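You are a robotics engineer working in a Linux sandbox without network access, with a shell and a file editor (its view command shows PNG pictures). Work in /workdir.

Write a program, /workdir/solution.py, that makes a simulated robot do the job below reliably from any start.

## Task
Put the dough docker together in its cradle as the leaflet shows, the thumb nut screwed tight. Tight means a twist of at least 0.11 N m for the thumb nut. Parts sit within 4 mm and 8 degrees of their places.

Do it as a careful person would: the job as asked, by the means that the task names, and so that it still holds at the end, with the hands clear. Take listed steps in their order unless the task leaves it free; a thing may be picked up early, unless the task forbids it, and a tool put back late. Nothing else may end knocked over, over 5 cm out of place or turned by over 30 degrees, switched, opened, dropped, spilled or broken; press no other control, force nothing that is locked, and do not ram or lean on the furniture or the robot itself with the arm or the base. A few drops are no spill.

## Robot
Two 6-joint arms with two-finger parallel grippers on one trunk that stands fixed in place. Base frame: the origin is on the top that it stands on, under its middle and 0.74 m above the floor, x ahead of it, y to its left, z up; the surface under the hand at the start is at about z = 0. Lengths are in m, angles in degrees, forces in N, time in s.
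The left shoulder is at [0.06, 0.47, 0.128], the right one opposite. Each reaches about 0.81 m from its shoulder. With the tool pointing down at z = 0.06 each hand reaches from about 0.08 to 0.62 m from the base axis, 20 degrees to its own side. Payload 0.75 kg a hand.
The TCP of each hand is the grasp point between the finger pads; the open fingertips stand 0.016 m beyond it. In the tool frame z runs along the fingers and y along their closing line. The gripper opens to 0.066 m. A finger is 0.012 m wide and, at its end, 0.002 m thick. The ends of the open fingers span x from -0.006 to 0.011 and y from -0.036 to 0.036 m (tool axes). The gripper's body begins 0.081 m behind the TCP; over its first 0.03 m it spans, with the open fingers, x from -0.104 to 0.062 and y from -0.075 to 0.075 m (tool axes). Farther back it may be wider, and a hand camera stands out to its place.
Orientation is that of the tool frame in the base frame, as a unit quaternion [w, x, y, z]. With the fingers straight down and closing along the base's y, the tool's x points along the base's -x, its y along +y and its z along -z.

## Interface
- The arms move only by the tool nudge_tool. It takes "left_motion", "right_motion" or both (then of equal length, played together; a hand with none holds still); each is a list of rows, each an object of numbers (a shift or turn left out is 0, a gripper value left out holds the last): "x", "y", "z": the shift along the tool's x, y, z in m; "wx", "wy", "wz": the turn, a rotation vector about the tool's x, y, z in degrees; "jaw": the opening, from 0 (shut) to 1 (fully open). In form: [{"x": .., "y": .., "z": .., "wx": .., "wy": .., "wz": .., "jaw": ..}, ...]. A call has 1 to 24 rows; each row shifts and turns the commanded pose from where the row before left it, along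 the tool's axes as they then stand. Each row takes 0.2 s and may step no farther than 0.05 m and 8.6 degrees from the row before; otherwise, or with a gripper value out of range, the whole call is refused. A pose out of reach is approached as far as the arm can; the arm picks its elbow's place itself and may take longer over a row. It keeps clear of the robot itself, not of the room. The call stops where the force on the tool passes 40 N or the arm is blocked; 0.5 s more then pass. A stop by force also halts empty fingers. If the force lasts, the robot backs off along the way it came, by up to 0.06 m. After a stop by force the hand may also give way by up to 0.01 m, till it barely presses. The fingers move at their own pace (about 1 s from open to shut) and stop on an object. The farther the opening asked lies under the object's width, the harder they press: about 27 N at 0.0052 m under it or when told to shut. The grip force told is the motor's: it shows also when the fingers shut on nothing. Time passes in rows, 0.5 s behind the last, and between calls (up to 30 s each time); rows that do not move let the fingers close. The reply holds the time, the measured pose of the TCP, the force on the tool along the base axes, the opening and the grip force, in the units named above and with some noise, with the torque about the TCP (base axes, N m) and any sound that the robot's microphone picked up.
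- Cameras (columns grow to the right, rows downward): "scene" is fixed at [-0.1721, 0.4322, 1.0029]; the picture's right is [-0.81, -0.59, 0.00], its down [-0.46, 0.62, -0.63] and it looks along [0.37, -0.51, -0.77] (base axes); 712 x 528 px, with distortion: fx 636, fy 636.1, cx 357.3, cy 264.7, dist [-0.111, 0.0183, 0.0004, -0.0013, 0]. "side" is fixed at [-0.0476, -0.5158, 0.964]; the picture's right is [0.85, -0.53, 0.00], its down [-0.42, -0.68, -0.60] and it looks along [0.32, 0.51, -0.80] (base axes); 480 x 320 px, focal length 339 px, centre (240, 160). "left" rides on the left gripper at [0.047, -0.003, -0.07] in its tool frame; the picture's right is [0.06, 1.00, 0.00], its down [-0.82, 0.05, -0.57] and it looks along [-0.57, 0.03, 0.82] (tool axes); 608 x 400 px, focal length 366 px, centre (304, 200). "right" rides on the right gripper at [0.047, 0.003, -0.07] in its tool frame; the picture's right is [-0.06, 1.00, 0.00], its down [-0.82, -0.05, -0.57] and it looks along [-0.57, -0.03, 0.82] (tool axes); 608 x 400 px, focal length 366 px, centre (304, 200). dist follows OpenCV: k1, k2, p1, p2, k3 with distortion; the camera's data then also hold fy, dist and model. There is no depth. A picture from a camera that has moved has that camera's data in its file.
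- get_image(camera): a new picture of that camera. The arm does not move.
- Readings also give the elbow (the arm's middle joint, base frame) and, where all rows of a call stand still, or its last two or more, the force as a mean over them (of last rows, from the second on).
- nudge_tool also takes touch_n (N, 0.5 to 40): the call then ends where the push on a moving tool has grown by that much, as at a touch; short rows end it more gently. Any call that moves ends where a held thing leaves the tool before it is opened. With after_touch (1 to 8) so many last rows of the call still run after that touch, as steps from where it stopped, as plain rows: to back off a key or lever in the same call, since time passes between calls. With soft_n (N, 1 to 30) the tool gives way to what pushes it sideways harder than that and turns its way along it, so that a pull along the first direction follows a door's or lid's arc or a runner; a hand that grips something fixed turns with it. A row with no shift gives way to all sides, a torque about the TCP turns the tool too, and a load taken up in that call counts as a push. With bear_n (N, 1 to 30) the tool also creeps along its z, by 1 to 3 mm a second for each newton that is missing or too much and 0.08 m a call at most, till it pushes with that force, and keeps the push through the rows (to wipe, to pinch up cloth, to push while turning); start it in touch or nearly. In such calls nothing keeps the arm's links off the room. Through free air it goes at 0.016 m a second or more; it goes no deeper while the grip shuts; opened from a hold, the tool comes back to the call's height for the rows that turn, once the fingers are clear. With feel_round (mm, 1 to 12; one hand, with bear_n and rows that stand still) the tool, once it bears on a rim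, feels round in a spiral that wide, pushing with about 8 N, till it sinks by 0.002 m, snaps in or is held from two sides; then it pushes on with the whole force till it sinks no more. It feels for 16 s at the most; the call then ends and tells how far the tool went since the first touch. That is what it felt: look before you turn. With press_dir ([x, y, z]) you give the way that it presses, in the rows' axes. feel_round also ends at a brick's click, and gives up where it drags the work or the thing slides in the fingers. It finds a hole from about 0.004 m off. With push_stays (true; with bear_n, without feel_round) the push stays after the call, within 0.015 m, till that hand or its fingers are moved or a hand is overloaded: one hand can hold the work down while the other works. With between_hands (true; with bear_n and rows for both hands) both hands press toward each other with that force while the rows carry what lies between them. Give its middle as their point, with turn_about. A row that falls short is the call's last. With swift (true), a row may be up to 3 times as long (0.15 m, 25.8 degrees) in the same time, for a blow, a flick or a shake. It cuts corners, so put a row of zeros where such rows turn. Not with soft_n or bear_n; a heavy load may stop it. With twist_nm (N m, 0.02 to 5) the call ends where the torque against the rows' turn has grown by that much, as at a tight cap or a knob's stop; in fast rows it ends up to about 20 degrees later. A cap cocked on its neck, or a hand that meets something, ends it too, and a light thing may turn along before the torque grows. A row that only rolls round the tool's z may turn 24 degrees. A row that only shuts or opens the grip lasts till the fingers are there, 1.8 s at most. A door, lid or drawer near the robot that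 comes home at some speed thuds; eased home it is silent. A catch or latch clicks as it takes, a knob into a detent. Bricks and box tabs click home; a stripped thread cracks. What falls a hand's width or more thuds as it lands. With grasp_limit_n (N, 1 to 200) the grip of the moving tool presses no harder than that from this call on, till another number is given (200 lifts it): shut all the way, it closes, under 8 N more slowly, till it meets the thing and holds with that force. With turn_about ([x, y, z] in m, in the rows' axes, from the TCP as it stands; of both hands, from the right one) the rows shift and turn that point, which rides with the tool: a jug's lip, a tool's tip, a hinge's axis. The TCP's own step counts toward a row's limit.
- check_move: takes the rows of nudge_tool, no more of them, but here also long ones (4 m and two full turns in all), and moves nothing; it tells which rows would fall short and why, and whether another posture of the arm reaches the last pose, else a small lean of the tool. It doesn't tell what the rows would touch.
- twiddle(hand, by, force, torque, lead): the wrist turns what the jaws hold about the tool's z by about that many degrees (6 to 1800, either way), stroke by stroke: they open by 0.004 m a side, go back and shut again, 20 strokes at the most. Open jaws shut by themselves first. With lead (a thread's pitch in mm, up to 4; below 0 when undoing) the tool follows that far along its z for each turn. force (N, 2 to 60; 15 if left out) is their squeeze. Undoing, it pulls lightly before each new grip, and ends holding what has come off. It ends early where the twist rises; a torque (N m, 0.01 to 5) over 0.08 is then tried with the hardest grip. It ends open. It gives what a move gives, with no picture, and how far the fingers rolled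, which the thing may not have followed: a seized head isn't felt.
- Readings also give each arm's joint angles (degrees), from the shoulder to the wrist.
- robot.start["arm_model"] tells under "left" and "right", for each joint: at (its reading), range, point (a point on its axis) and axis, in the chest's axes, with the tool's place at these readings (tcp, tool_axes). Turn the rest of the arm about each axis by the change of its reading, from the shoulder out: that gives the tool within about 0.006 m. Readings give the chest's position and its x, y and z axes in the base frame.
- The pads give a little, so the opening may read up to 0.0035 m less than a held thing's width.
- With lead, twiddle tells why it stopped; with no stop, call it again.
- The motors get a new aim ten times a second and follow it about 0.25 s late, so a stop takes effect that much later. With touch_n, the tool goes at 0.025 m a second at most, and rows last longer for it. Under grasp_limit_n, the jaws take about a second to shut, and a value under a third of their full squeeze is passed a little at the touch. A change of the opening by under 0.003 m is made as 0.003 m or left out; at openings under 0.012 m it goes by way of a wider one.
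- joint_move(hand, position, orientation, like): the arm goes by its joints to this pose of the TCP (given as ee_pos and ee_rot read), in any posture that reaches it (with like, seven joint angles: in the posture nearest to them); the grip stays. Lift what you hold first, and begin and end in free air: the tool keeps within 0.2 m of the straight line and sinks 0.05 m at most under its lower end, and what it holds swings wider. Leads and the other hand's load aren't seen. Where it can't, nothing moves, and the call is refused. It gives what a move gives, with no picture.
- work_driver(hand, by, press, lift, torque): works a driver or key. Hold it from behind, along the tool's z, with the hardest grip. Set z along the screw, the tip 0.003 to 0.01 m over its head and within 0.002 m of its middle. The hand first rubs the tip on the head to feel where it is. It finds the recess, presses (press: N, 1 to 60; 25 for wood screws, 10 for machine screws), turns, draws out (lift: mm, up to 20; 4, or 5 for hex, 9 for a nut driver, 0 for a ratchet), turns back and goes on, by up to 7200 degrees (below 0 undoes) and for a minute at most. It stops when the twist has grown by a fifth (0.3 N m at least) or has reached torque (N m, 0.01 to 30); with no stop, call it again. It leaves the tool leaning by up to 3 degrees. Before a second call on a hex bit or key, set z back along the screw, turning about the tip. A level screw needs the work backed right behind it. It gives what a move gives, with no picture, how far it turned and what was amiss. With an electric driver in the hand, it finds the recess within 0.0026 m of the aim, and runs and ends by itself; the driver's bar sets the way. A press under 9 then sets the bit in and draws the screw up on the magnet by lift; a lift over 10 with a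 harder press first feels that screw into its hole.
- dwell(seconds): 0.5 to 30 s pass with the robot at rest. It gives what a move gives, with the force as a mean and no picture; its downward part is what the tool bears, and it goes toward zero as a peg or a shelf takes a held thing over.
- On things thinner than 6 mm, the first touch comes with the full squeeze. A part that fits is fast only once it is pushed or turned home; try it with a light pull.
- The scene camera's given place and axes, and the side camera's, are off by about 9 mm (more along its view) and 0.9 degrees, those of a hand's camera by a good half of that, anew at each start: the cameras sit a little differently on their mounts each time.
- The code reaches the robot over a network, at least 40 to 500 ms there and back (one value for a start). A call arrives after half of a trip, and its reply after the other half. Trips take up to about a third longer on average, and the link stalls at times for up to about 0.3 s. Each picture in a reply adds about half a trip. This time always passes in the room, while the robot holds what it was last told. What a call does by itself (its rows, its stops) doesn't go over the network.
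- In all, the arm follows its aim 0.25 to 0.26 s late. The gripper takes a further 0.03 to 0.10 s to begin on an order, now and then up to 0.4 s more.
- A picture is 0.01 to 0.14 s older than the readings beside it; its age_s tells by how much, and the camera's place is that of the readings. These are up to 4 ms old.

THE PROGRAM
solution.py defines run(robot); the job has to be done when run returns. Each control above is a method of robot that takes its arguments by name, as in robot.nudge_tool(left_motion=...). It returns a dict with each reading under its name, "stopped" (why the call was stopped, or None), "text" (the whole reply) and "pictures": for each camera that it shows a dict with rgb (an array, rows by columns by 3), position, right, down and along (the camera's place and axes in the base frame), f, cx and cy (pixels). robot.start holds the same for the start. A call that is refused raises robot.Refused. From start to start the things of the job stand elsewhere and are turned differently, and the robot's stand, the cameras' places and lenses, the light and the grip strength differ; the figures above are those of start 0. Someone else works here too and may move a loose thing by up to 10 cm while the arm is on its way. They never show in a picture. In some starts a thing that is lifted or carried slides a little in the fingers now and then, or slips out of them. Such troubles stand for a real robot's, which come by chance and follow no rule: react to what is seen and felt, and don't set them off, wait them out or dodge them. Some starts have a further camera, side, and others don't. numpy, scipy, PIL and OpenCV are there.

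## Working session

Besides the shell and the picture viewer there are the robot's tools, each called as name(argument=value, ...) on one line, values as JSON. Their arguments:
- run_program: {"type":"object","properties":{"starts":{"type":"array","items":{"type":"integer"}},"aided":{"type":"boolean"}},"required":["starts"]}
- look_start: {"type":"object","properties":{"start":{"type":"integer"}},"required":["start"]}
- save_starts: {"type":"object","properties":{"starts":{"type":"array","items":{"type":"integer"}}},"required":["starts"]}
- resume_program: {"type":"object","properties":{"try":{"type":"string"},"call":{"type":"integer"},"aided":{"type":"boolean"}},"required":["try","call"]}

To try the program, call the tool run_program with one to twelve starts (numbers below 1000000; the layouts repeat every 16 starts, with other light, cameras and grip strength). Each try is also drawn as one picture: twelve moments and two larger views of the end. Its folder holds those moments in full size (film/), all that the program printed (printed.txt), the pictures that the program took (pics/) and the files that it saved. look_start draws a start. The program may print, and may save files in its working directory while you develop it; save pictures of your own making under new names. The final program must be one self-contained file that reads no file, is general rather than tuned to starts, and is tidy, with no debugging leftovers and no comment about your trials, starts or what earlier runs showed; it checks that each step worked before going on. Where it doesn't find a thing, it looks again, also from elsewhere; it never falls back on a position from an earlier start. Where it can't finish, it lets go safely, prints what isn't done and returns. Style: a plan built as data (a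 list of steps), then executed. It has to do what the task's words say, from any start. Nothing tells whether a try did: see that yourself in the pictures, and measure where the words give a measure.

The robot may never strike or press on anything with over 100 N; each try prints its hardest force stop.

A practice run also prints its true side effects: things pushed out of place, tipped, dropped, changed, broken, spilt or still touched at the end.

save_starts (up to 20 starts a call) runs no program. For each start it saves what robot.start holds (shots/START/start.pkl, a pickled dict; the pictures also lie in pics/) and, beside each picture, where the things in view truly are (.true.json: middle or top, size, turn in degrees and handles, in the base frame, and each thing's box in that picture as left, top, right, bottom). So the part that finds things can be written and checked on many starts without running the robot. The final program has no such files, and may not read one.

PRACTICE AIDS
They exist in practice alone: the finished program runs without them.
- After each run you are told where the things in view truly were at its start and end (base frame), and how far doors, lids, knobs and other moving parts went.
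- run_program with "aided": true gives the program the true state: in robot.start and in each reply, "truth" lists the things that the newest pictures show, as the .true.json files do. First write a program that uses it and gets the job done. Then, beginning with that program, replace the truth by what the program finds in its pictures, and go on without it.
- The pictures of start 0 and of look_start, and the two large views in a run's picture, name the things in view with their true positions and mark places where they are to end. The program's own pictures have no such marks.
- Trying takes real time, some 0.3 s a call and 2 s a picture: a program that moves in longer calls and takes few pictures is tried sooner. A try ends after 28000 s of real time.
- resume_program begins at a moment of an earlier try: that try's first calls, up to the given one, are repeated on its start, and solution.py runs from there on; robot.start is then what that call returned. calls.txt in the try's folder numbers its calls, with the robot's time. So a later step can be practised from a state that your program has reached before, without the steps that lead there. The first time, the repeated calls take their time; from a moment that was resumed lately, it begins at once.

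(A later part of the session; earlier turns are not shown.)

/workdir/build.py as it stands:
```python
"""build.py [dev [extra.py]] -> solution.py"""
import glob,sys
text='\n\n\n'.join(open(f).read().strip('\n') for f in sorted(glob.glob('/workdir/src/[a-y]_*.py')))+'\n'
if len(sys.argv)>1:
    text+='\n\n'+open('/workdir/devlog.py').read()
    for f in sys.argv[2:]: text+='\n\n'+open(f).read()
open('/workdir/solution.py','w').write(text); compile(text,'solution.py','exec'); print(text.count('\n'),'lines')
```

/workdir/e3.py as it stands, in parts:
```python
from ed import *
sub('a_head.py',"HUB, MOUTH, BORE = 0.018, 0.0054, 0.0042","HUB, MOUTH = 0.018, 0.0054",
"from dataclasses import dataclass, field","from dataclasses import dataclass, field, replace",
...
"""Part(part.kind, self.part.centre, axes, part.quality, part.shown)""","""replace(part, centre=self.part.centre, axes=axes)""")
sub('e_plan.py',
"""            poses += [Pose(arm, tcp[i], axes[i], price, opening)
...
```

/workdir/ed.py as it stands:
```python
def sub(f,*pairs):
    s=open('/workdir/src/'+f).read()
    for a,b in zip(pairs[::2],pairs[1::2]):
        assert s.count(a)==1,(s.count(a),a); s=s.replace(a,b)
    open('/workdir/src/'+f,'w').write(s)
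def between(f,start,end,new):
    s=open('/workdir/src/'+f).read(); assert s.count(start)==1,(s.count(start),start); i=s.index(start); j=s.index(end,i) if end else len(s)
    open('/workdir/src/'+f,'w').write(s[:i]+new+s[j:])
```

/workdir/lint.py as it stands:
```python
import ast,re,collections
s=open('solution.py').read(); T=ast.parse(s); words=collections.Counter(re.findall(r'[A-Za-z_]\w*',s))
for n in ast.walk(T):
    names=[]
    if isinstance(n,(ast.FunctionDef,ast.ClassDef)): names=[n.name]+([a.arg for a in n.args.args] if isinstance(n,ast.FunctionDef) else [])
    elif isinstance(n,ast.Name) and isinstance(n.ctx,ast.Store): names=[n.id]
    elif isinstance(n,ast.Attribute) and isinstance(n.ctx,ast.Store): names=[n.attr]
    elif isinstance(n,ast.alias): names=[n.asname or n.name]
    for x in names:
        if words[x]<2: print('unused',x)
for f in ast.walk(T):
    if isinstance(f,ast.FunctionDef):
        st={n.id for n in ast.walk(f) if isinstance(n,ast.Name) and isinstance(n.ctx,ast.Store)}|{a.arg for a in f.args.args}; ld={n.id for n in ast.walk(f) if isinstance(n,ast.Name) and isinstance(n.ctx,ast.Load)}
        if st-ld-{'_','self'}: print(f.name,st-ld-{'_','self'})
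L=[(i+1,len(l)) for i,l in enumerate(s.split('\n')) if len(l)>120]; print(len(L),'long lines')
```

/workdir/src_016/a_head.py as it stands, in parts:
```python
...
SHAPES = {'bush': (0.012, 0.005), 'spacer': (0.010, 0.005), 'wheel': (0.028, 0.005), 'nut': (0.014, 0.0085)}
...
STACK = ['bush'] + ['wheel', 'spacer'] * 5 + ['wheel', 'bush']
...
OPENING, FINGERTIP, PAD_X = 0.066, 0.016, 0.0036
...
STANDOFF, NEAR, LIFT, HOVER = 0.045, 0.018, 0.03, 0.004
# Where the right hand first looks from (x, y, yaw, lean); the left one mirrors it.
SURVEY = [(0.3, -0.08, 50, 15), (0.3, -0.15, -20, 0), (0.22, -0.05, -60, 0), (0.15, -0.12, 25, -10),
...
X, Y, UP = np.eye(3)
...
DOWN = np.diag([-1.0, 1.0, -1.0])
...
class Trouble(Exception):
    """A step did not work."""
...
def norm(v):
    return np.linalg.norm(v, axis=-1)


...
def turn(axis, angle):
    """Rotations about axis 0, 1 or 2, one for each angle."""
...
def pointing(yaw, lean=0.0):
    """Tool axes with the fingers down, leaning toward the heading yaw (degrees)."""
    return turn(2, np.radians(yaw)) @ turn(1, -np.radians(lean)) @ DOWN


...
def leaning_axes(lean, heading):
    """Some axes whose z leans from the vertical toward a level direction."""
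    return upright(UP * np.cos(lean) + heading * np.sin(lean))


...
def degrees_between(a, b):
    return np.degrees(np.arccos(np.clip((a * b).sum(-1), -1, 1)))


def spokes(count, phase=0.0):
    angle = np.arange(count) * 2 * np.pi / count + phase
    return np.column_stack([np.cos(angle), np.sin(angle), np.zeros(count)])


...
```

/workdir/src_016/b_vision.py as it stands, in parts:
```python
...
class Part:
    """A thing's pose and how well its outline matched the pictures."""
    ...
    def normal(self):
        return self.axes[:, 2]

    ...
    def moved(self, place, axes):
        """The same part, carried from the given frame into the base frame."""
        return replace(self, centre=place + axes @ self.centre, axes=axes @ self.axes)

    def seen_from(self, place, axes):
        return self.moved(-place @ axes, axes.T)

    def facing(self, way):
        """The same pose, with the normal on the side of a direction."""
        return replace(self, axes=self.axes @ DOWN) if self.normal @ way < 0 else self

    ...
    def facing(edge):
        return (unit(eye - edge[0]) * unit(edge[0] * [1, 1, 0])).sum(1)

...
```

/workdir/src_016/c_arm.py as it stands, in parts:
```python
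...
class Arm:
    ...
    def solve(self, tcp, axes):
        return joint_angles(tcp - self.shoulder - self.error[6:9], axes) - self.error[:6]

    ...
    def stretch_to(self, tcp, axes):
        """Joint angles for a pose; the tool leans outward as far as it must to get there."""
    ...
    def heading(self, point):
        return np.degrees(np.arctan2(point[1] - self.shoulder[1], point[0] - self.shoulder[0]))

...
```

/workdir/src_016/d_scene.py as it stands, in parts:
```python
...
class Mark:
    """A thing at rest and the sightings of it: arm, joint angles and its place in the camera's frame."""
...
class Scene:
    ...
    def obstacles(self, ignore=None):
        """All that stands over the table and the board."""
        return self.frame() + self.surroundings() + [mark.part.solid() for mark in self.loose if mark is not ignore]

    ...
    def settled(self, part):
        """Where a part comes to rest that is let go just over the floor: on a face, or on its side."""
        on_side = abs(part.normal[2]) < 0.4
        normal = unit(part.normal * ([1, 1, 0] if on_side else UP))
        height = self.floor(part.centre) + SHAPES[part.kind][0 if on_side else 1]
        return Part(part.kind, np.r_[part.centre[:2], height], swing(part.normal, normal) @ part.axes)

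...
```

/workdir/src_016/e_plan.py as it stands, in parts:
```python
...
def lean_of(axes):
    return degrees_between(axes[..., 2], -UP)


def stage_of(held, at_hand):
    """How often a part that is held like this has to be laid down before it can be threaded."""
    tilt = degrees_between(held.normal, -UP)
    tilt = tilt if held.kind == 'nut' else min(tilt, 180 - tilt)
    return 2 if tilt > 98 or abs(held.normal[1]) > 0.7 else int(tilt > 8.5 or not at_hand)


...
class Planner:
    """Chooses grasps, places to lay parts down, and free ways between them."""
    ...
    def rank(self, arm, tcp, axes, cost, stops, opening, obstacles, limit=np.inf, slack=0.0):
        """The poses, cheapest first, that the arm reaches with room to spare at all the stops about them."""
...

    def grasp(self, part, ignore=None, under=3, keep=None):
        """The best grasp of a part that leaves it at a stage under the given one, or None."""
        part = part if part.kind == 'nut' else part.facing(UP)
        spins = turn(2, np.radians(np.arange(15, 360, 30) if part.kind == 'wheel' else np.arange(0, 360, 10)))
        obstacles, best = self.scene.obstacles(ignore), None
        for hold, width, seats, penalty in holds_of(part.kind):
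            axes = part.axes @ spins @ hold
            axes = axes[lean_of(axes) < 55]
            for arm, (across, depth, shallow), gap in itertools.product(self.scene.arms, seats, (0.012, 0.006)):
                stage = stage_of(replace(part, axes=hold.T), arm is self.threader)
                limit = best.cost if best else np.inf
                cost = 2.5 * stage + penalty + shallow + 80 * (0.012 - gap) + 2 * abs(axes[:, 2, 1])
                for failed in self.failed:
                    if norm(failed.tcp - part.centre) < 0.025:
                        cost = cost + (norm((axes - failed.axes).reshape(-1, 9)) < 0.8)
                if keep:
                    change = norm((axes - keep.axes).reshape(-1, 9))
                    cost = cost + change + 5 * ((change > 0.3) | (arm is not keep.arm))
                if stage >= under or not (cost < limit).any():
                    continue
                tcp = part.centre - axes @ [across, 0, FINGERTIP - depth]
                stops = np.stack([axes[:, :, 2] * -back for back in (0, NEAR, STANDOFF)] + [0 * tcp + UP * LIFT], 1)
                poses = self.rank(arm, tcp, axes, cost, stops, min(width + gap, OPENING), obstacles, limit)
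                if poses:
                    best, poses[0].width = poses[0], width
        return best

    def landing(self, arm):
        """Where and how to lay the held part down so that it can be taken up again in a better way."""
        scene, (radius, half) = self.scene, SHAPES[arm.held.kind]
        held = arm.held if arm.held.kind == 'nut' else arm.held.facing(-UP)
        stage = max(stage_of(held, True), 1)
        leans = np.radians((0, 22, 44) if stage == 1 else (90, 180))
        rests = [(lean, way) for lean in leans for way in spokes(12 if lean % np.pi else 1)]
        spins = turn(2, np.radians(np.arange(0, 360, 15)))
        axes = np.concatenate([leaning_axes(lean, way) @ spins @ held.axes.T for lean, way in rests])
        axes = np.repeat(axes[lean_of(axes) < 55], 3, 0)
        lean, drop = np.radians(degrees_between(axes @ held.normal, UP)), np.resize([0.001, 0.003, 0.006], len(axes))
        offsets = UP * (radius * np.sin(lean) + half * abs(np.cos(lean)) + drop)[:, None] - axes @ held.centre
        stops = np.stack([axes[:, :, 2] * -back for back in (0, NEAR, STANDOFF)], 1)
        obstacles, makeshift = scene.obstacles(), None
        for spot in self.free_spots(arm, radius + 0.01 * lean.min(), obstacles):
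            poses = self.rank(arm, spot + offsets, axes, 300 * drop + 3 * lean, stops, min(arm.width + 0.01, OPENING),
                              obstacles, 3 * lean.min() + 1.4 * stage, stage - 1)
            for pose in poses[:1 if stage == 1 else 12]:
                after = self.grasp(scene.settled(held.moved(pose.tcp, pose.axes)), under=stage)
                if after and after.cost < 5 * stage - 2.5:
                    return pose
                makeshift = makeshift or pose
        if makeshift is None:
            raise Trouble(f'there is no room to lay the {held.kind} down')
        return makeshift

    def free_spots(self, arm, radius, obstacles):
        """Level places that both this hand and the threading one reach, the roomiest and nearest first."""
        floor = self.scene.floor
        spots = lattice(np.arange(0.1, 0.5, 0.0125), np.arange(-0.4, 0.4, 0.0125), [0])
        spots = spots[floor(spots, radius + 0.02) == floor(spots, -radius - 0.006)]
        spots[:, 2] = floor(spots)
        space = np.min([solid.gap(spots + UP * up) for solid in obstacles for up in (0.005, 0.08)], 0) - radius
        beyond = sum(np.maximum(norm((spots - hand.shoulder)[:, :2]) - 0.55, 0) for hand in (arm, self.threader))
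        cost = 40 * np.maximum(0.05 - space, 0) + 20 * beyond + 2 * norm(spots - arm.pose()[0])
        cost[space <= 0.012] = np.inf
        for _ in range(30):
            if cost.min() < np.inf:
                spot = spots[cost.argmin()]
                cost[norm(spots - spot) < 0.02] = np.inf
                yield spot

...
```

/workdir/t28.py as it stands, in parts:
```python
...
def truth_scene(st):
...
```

```bash
cd /workdir && cat > e4.py <<'EOF'
from ed import *
between('e_plan.py','    def landing(self, arm):','    def free_spots(self','''    def landing(self, arm):
        """Where and how to lay the held part down so that it can be taken up again in a better way."""
        held = arm.held if arm.held.kind == 'nut' else arm.held.facing(-UP)
        stage = max(stage_of(held, True), 1)
        for leans in RESTS[stage - 1:]:
            costs = {}
            for pose in self.ways_down(arm, held, np.radians(leans), 12 if 90 in leans else 1):
                after = self.grasp(self.scene.settled(held.moved(pose.tcp, pose.axes)), under=stage)
                if after and after.cost < 4.5 * stage - 2 and pose.cost < 1.4 * stage:
                    return pose
                costs[pose] = pose.cost + (after.cost if after else 20)
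            if costs:
                return min(costs, key=costs.get)
        raise Trouble(f'there is no room to lay the {held.kind} down')

    def ways_down(self, arm, held, leans, count):
        """The best poses, so many at each free spot, that have the held part just over it at one of these leans."""
        (radius, half), obstacles = SHAPES[held.kind], self.scene.obstacles()
        rests = [(lean, way) for lean in leans for way in spokes(12 if lean % np.pi else 1)]
        spins = turn(2, np.radians(np.arange(0, 360, 15)))
        axes = np.concatenate([leaning_axes(lean, way) @ spins @ held.axes.T for lean, way in rests])
        axes = np.repeat(axes[lean_of(axes) < 55], 3, 0)
        if not len(axes):
            return
        lean, drop = np.radians(degrees_between(axes @ held.normal, UP)), np.resize([0.001, 0.003, 0.006], len(axes))
        offsets = UP * (radius * np.sin(lean) + half * abs(np.cos(lean)) + drop)[:, None] - axes @ held.centre
        stops = np.stack([axes[:, :, 2] * -back for back in (0, NEAR, STANDOFF)], 1)
        cost, opening = 300 * drop + 3 * (lean - lean.min()), min(arm.width + 0.01, OPENING)
        for spot in self.free_spots(arm, radius + 0.01 * min(lean.min(), 1.5), obstacles):
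            yield from self.rank(arm, spot + offsets, axes, cost, stops, opening, obstacles, slack=count > 1)[:count]

''')
sub('e_plan.py',"    return 2 if tilt > 98 or abs(held.normal[1]) > 0.7 else int(tilt > 8.5 or not at_hand)",
"    return 2 if abs(held.normal[1]) > 0.7 else max(int(np.searchsorted(STAGE_TILTS, tilt)), not at_hand)",
"def grasp(self, part, ignore=None, under=3, keep=None):","def grasp(self, part, ignore=None, under=np.inf, keep=None):")
sub('a_head.py',"# Where the right hand first looks from","""# A part tilted in the fingers by more than one of these angles is laid down at the leans that go with it.
STAGE_TILTS, RESTS = (8.5, 96, 138), [(0, 22, 44), (90,), (180,)]
# Where the right hand first looks from""")
EOF
cat ed.py; python e4.py; export OMP_NUM_THREADS=1 OPENBLAS_NUM_THREADS=1; timeout 550 python t55.py
```

```text
def sub(f,*pairs):
    s=open('/workdir/src/'+f).read()
    for a,b in zip(pairs[::2],pairs[1::2]):
        assert s.count(a)==1,(s.count(a),a); s=s.replace(a,b)
    open('/workdir/src/'+f,'w').write(s)
def between(f,start,end,new):
    s=open('/workdir/src/'+f).read(); assert s.count(start)==1,(s.count(start),start); i=s.index(start); j=s.index(end,i) if end else len(s)
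    open('/workdir/src/'+f,'w').write(s[:i]+new+s[j:])
(3, 'nut', -180) True 3 3.2 s s3 lay lean 180 tool 0 at [ 0.412 -0.25   0.024] cost 0.3 | tilt -135 right | s2 lay lean 90 tool 45 at [ 0.412 -0.25   0.029] cost 1.2 | tilt -85 right | s1 lay lean 44 tool 41 at [ 0.412 -0.25   0.031] cost 1.2 | tilt 0 right
(3, 'nut', -170) True 3 3.2 s s3 lay lean 179 tool 10 at [ 0.412 -0.25   0.024] cost 0.4 | tilt -135 right | s2 lay lean 90 tool 45 at [ 0.412 -0.25   0.029] cost 1.2 | tilt -85 right | s1 lay lean 44 tool 41 at [ 0.412 -0.25   0.031] cost 1.2 | tilt 0 right
(3, 'nut', -160) True 3 3.2 s s3 lay lean 179 tool 20 at [ 0.412 -0.25   0.024] cost 0.7 | tilt -135 right | s2 lay lean 90 tool 45 at [ 0.412 -0.25   0.029] cost 1.2 | tilt -85 right | s1 lay lean 44 tool 41 at [ 0.412 -0.25   0.031] cost 1.2 | tilt 0 right
(3, 'nut', -150) True 3 1.9 s s3 lay lean 180 tool 29 at [ 0.412 -0.25   0.024] cost 0.8 | tilt -130 right | s2 lay lean 90 tool 40 at [ 0.412 -0.262  0.029] cost 1.1 | tilt -64 right | s1 lay lean 21 tool 43 at [ 0.412 -0.262  0.028] cost 1.2 | tilt 0 right
(3, 'nut', -140) True 3 3.3 s s3 lay lean 180 tool 40 at [ 0.412 -0.25   0.024] cost 1.0 | tilt -135 right | s2 lay lean 90 tool 45 at [ 0.412 -0.25   0.029] cost 1.2 | tilt -85 right | s1 lay lean 44 tool 41 at [ 0.412 -0.25   0.031] cost 1.2 | tilt 0 right
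(3, 'nut', -130) True 2 2.4 s s2 lay lean 90 tool 42 at [ 0.412 -0.25   0.029] cost 1.2 | tilt -85 right | s1 lay lean 44 tool 42 at [ 0.412 -0.25   0.031] cost 1.2 | tilt 0 right
(3, 'nut', -120) True 2 0.8 s s2 lay lean 90 tool 29 at [ 0.412 -0.25   0.029] cost 0.6 | tilt -75 right | s1 lay lean 22 tool 53 at [ 0.412 -0.25   0.028] cost 1.4 | tilt 0 right
(3, 'nut', -110) True 2 0.8 s s2 lay lean 90 tool 19 at [ 0.412 -0.25   0.029] cost 0.5 | tilt -75 right | s1 lay lean 21 tool 53 at [ 0.412 -0.25   0.028] cost 1.4 | tilt 0 right
(3, 'nut', -100) True 2 0.8 s s2 lay lean 90 tool 9 at [ 0.412 -0.25   0.029] cost 0.4 | tilt -75 right | s1 lay lean 22 tool 53 at [ 0.412 -0.25   0.028] cost 1.4 | tilt 0 right
(3, 'nut', -90) True 1 0.1 s s1 lay lean 44 tool 46 at [ 0.412 -0.237  0.031] cost 1.2 | tilt 0 right
(3, 'nut', -80) True 1 0.1 s s1 lay lean 44 tool 36 at [ 0.412 -0.237  0.031] cost 1.0 | tilt 0 right
(3, 'nut', -70) True 1 0.1 s s1 lay lean 21 tool 48 at [ 0.425 -0.225  0.028] cost 1.3 | tilt 0 right
(3, 'nut', -60) True 1 0.1 s s1 lay lean 21 tool 38 at [ 0.425 -0.225  0.028] cost 1.1 | tilt 0 right
(3, 'nut', -50) True 1 0.1 s s1 lay lean 0 tool 50 at [ 0.425 -0.225  0.024] cost 1.3 | tilt 0 right
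(3, 'nut', -40) True 1 0.1 s s1 lay lean 0 tool 40 at [ 0.425 -0.225  0.024] cost 1.2 | tilt 0 right
(3, 'nut', -30) True 1 0.1 s s1 lay lean 0 tool 29 at [ 0.425 -0.225  0.024] cost 0.7 | tilt 0 right
(3, 'nut', -20) True 1 0.1 s s1 lay lean 0 tool 19 at [ 0.425 -0.225  0.024] cost 0.5 | tilt 0 right
(3, 'nut', -10) True 1 0.1 s s1 lay lean 0 tool 10 at [ 0.425 -0.225  0.024] cost 0.4 | tilt 0 right
(3, 'nut', 0) True 0 0.0 s 
(3, 'nut', 10) True 1 0.1 s s1 lay lean 0 tool 10 at [ 0.425 -0.225  0.024] cost 0.5 | tilt 0 right
(3, 'nut', 20) True 1 0.1 s s1 lay lean 0 tool 19 at [ 0.425 -0.225  0.024] cost 0.7 | tilt 0 right
(3, 'nut', 30) True 1 0.1 s s1 lay lean 0 tool 29 at [ 0.425 -0.225  0.024] cost 0.9 | tilt 0 right
(3, 'nut', 40) True 1 0.1 s s1 lay lean 0 tool 40 at [ 0.425 -0.225  0.024] cost 1.0 | tilt 0 right
(3, 'nut', 50) True 1 0.1 s s1 lay lean 0 tool 50 at [ 0.425 -0.225  0.024] cost 1.1 | tilt 0 right
(3, 'nut', 60) True 1 0.1 s s1 lay lean 21 tool 38 at [ 0.425 -0.225  0.028] cost 1.0 | tilt 0 right
(3, 'nut', 70) True 1 0.1 s s1 lay lean 22 tool 48 at [ 0.425 -0.225  0.028] cost 1.1 | tilt 0 right
(3, 'nut', 80) True 1 0.1 s s1 lay lean 44 tool 36 at [ 0.412 -0.237  0.031] cost 0.9 | tilt 0 right
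(3, 'nut', 90) True 1 0.1 s s1 lay lean 44 tool 46 at [ 0.412 -0.237  0.031] cost 1.1 | tilt 0 right
(3, 'nut', 100) True 2 0.5 s s2 lay lean 90 tool 10 at [ 0.412 -0.25   0.029] cost 0.4 | tilt 59 right | s1 lay lean 21 tool 38 at [ 0.412 -0.25   0.028] cost 1.0 | tilt 0 right
(3, 'nut', 110) True 2 0.4 s s2 lay lean 90 tool 24 at [ 0.412 -0.25   0.029] cost 0.6 | tilt 70 right | s1 lay lean 21 tool 48 at [ 0.412 -0.25   0.028] cost 1.1 | tilt 0 right
(3, 'nut', 120) True 2 2.5 s s2 lay lean 90 tool 30 at [ 0.412 -0.25   0.029] cost 0.9 | tilt -85 right | s1 lay lean 44 tool 41 at [ 0.412 -0.25   0.031] cost 1.2 | tilt 0 right
(3, 'nut', 130) True 2 2.4 s s2 lay lean 90 tool 40 at [ 0.412 -0.25   0.029] cost 1.0 | tilt -85 right | s1 lay lean 44 tool 41 at [ 0.412 -0.25   0.031] cost 1.2 | tilt 0 right
(3, 'nut', 140) True 3 3.0 s s3 lay lean 180 tool 40 at [ 0.412 -0.25   0.024] cost 1.2 | tilt -135 right | s2 lay lean 90 tool 45 at [ 0.412 -0.25   0.029] cost 1.2 | tilt -85 right | s1 lay lean 44 tool 41 at [ 0.412 -0.25   0.031] cost 1.2 | tilt 0 right
(3, 'nut', 150) True 3 3.2 s s3 lay lean 180 tool 29 at [ 0.412 -0.25   0.024] cost 0.6 | tilt -135 right | s2 lay lean 90 tool 45 at [ 0.412 -0.25   0.029] cost 1.2 | tilt -85 right | s1 lay lean 44 tool 41 at [ 0.412 -0.25   0.031] cost 1.2 | tilt 0 right
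(3, 'nut', 160) True 3 3.3 s s3 lay lean 180 tool 20 at [ 0.412 -0.25   0.024] cost 0.5 | tilt -135 right | s2 lay lean 90 tool 45 at [ 0.412 -0.25   0.029] cost 1.2 | tilt -85 right | s1 lay lean 44 tool 41 at [ 0.412 -0.25   0.031] cost 1.2 | tilt 0 right
(3, 'nut', 170) True 3 3.1 s s3 lay lean 179 tool 10 at [ 0.412 -0.25   0.024] cost 0.4 | tilt -135 right | s2 lay lean 90 tool 45 at [ 0.412 -0.25   0.029] cost 1.2 | tilt -85 right | s1 lay lean 44 tool 41 at [ 0.412 -0.25   0.031] cost 1.2 | tilt 0 right
```

```bash
cd /workdir && cat > t57.py <<'EOF'
from t28 import *
def chain(seed):
    rng=np.random.default_rng(seed); st=seed%16
    sc=truth_scene(st); pl=Planner(sc)
    for a in sc.arms: a.q=a.home
    order=STACK+['nut']; n=13 if rng.random()<0.4 else int(rng.integers(0,13)); kind=order[n]
    for k in order[:n]:
        m=min([m for m in sc.loose if m.part.kind==k],key=lambda m:norm(m.part.centre-sc.foot)); sc.loose.remove(m); sc.stack.append(k)
    m=min([m for m in sc.loose if m.part.kind==kind],key=lambda m:norm(m.part.centre-sc.foot)); sc.loose.remove(m)
    a=pl.threader if rng.random()<0.8 else [x for x in sc.arms if x is not pl.threader][0]
    a.q=a.stretch_to(m.part.centre*[1,1,0]+UP*0.08,pointing(a.heading(m.part.centre)))
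    face=rng.random()<0.1 and kind!='wheel'; tilt=rng.uniform(-180,180) if kind!='wheel' else rng.uniform(-50,50)
    hold=turn(0,np.pi/2*rng.choice([-1,1])) if face else turn(1,np.radians(tilt))@DOWN
    a.held=Part(kind,np.array([rng.uniform(-0.003,0.008),0,FINGERTIP-rng.uniform(-0.002,0.008)]),hold.T); a.width=2*SHAPES[kind][1 if face else 0]
    head='seed %d layout %d n %d %s %s %s c %s'%(seed,st,n,kind,a.side,'face' if face else 'tilt %d'%tilt,np.round(a.held.centre*1e3,1))
    log=[]; t0=time.time()
    for r in range(5):
        s=stage_of(a.held,a is pl.threader)
        if s==0: return head,True,r,time.time()-t0,log
        try: p=pl.landing(a)
        except Trouble as e: return head,False,r,time.time()-t0,log+[str(e)]
        part=a.held.moved(p.tcp,p.axes); m=Mark(sc.settled(part)); sc.loose.append(m); a.held=None
        log.append('s%d lay lean %d tool %d at %s cost %.1f'%(s,degrees_between(part.normal,UP),lean_of(p.axes),np.round(part.centre,3),p.cost))
        g=pl.grasp(m.part,m)
        if g is None: return head,False,r,time.time()-t0,log+['no grasp']
        a=g.arm; a.held=m.part.seen_from(g.tcp,g.axes); a.width=g.width; a.q=a.solve(g.tcp+UP*LIFT,g.axes); sc.loose.remove(m)
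        log.append('tilt %d %s'%(np.degrees(np.arctan2(a.held.normal[0],-a.held.normal[2])),a.side))
    return head,False,5,time.time()-t0,log
if __name__=='__main__':
    from multiprocessing import Pool
    n=0; import collections; C=collections.Counter()
    for h,ok,r,t,log in Pool(2).imap_unordered(chain,range(int(sys.argv[1]),int(sys.argv[2]))):
        C[ok,r]+=1
        if not ok or r>3 or t>15: print(h,ok,r,'%.1f s'%t,' | '.join(log),flush=True)
    print(sorted(C.items()))
EOF
export OMP_NUM_THREADS=1 OPENBLAS_NUM_THREADS=1; timeout 570 python t57.py 0 320
```

```text
[((True, 0), 31), ((True, 1), 229), ((True, 2), 40), ((True, 3), 20)]
```

```bash
cd /workdir && export OMP_NUM_THREADS=1 OPENBLAS_NUM_THREADS=1; timeout 500 python t30.py; python build.py; python lint.py; wc -l solution.py; diff clean_016.py solution.py
```

```text
layout 0 16 grasps 4.9 s
layout 1 20 grasps 7.0 s
layout 2 19 grasps 13.3 s
    spacer [ 0.531 -0.045  0.005] left cost 4.74 stage 1 lean 35
layout 3 16 grasps 12.2 s
    spacer [ 0.153 -0.071  0.01 ] right cost 4.96 stage 1 lean 14
    bush [ 0.374 -0.184  0.019] right cost 3.36 stage 0 lean 4
    nut [ 0.465 -0.192  0.014] right cost 4.81 stage 1 lean 10
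layout 4 20 grasps 12.5 s
layout 5 19 grasps 12.1 s
    spacer [0.296 0.017 0.019] right cost 2.82 stage 0 lean 4
layout 6 18 grasps 11.1 s
    spacer [0.343 0.003 0.019] right cost 1.78 stage 0 lean 4
layout 7 19 grasps 20.4 s
    spacer [0.288 0.023 0.019] right cost 2.67 stage 0 lean 4
    bush [ 0.422 -0.087  0.019] right cost 2.47 stage 0 lean 4
layout 8 19 grasps 9.6 s
layout 9 16 grasps 3.8 s
layout 10 20 grasps 15.9 s
    spacer [0.391 0.022 0.019] right cost 1.68 stage 0 lean 4
layout 11 19 grasps 10.1 s
layout 12 18 grasps 9.4 s
layout 13 21 grasps 10.8 s
layout 14 18 grasps 5.7 s
layout 15 23 grasps 17.6 s
1757 lines
unused run
scan {'score'}
0 long lines
1757 solution.py
49a50,51
> # A part tilted in the fingers by more than one of these angles is laid down at the leans that go with it.
> STAGE_TILTS, RESTS = (8.5, 96, 138), [(0, 22, 44), (90,), (180,)]
1111c1113
<     return 2 if tilt > 98 or abs(held.normal[1]) > 0.7 else int(tilt > 8.5 or not at_hand)
---
>     return 2 if abs(held.normal[1]) > 0.7 else max(int(np.searchsorted(STAGE_TILTS, tilt)), not at_hand)
1170c1172
<     def grasp(self, part, ignore=None, under=3, keep=None):
---
>     def grasp(self, part, ignore=None, under=np.inf, keep=None):
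1199d1200
<         scene, (radius, half) = self.scene, SHAPES[arm.held.kind]
1202c1203,1216
<         leans = np.radians((0, 22, 44) if stage == 1 else (90, 180))
---
>         for leans in RESTS[stage - 1:]:
>             costs = {}
>             for pose in self.ways_down(arm, held, np.radians(leans), 12 if 90 in leans else 1):
>                 after = self.grasp(self.scene.settled(held.moved(pose.tcp, pose.axes)), under=stage)
>                 if after and after.cost < 4.5 * stage - 2 and pose.cost < 1.4 * stage:
>                     return pose
>                 costs[pose] = pose.cost + (after.cost if after else 20)
>             if costs:
>                 return min(costs, key=costs.get)
>         raise Trouble(f'there is no room to lay the {held.kind} down')
> 
>     def ways_down(self, arm, held, leans, count):
>         """The best poses, so many at each free spot, that have the held part just over it at one of these leans."""
>         (radius, half), obstacles = SHAPES[held.kind], self.scene.obstacles()
1206a1221,1222
>         if not len(axes):
>             return
1210,1221c1226,1228
<         obstacles, makeshift = scene.obstacles(), None
<         for spot in self.free_spots(arm, radius + 0.01 * lean.min(), obstacles):
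<             poses = self.rank(arm, spot + offsets, axes, 300 * drop + 3 * lean, stops, min(arm.width + 0.01, OPENING),
<                               obstacles, 3 * lean.min() + 1.4 * stage, stage - 1)
<             for pose in poses[:1 if stage == 1 else 12]:
<                 after = self.grasp(scene.settled(held.moved(pose.tcp, pose.axes)), under=stage)
<                 if after and after.cost < 5 * stage - 2.5:
<                     return pose
<                 makeshift = makeshift or pose
<         if makeshift is None:
<             raise Trouble(f'there is no room to lay the {held.kind} down')
<         return makeshift
---
>         cost, opening = 300 * drop + 3 * (lean - lean.min()), min(arm.width + 0.01, OPENING)
>         for spot in self.free_spots(arm, radius + 0.01 * min(lean.min(), 1.5), obstacles):
>             yield from self.rank(arm, spot + offsets, axes, cost, stops, opening, obstacles, slack=count > 1)[:count]
```

```bash
cd /workdir && cp solution.py clean_017.py && cp -r src src_017
```

```text
(no output)
```

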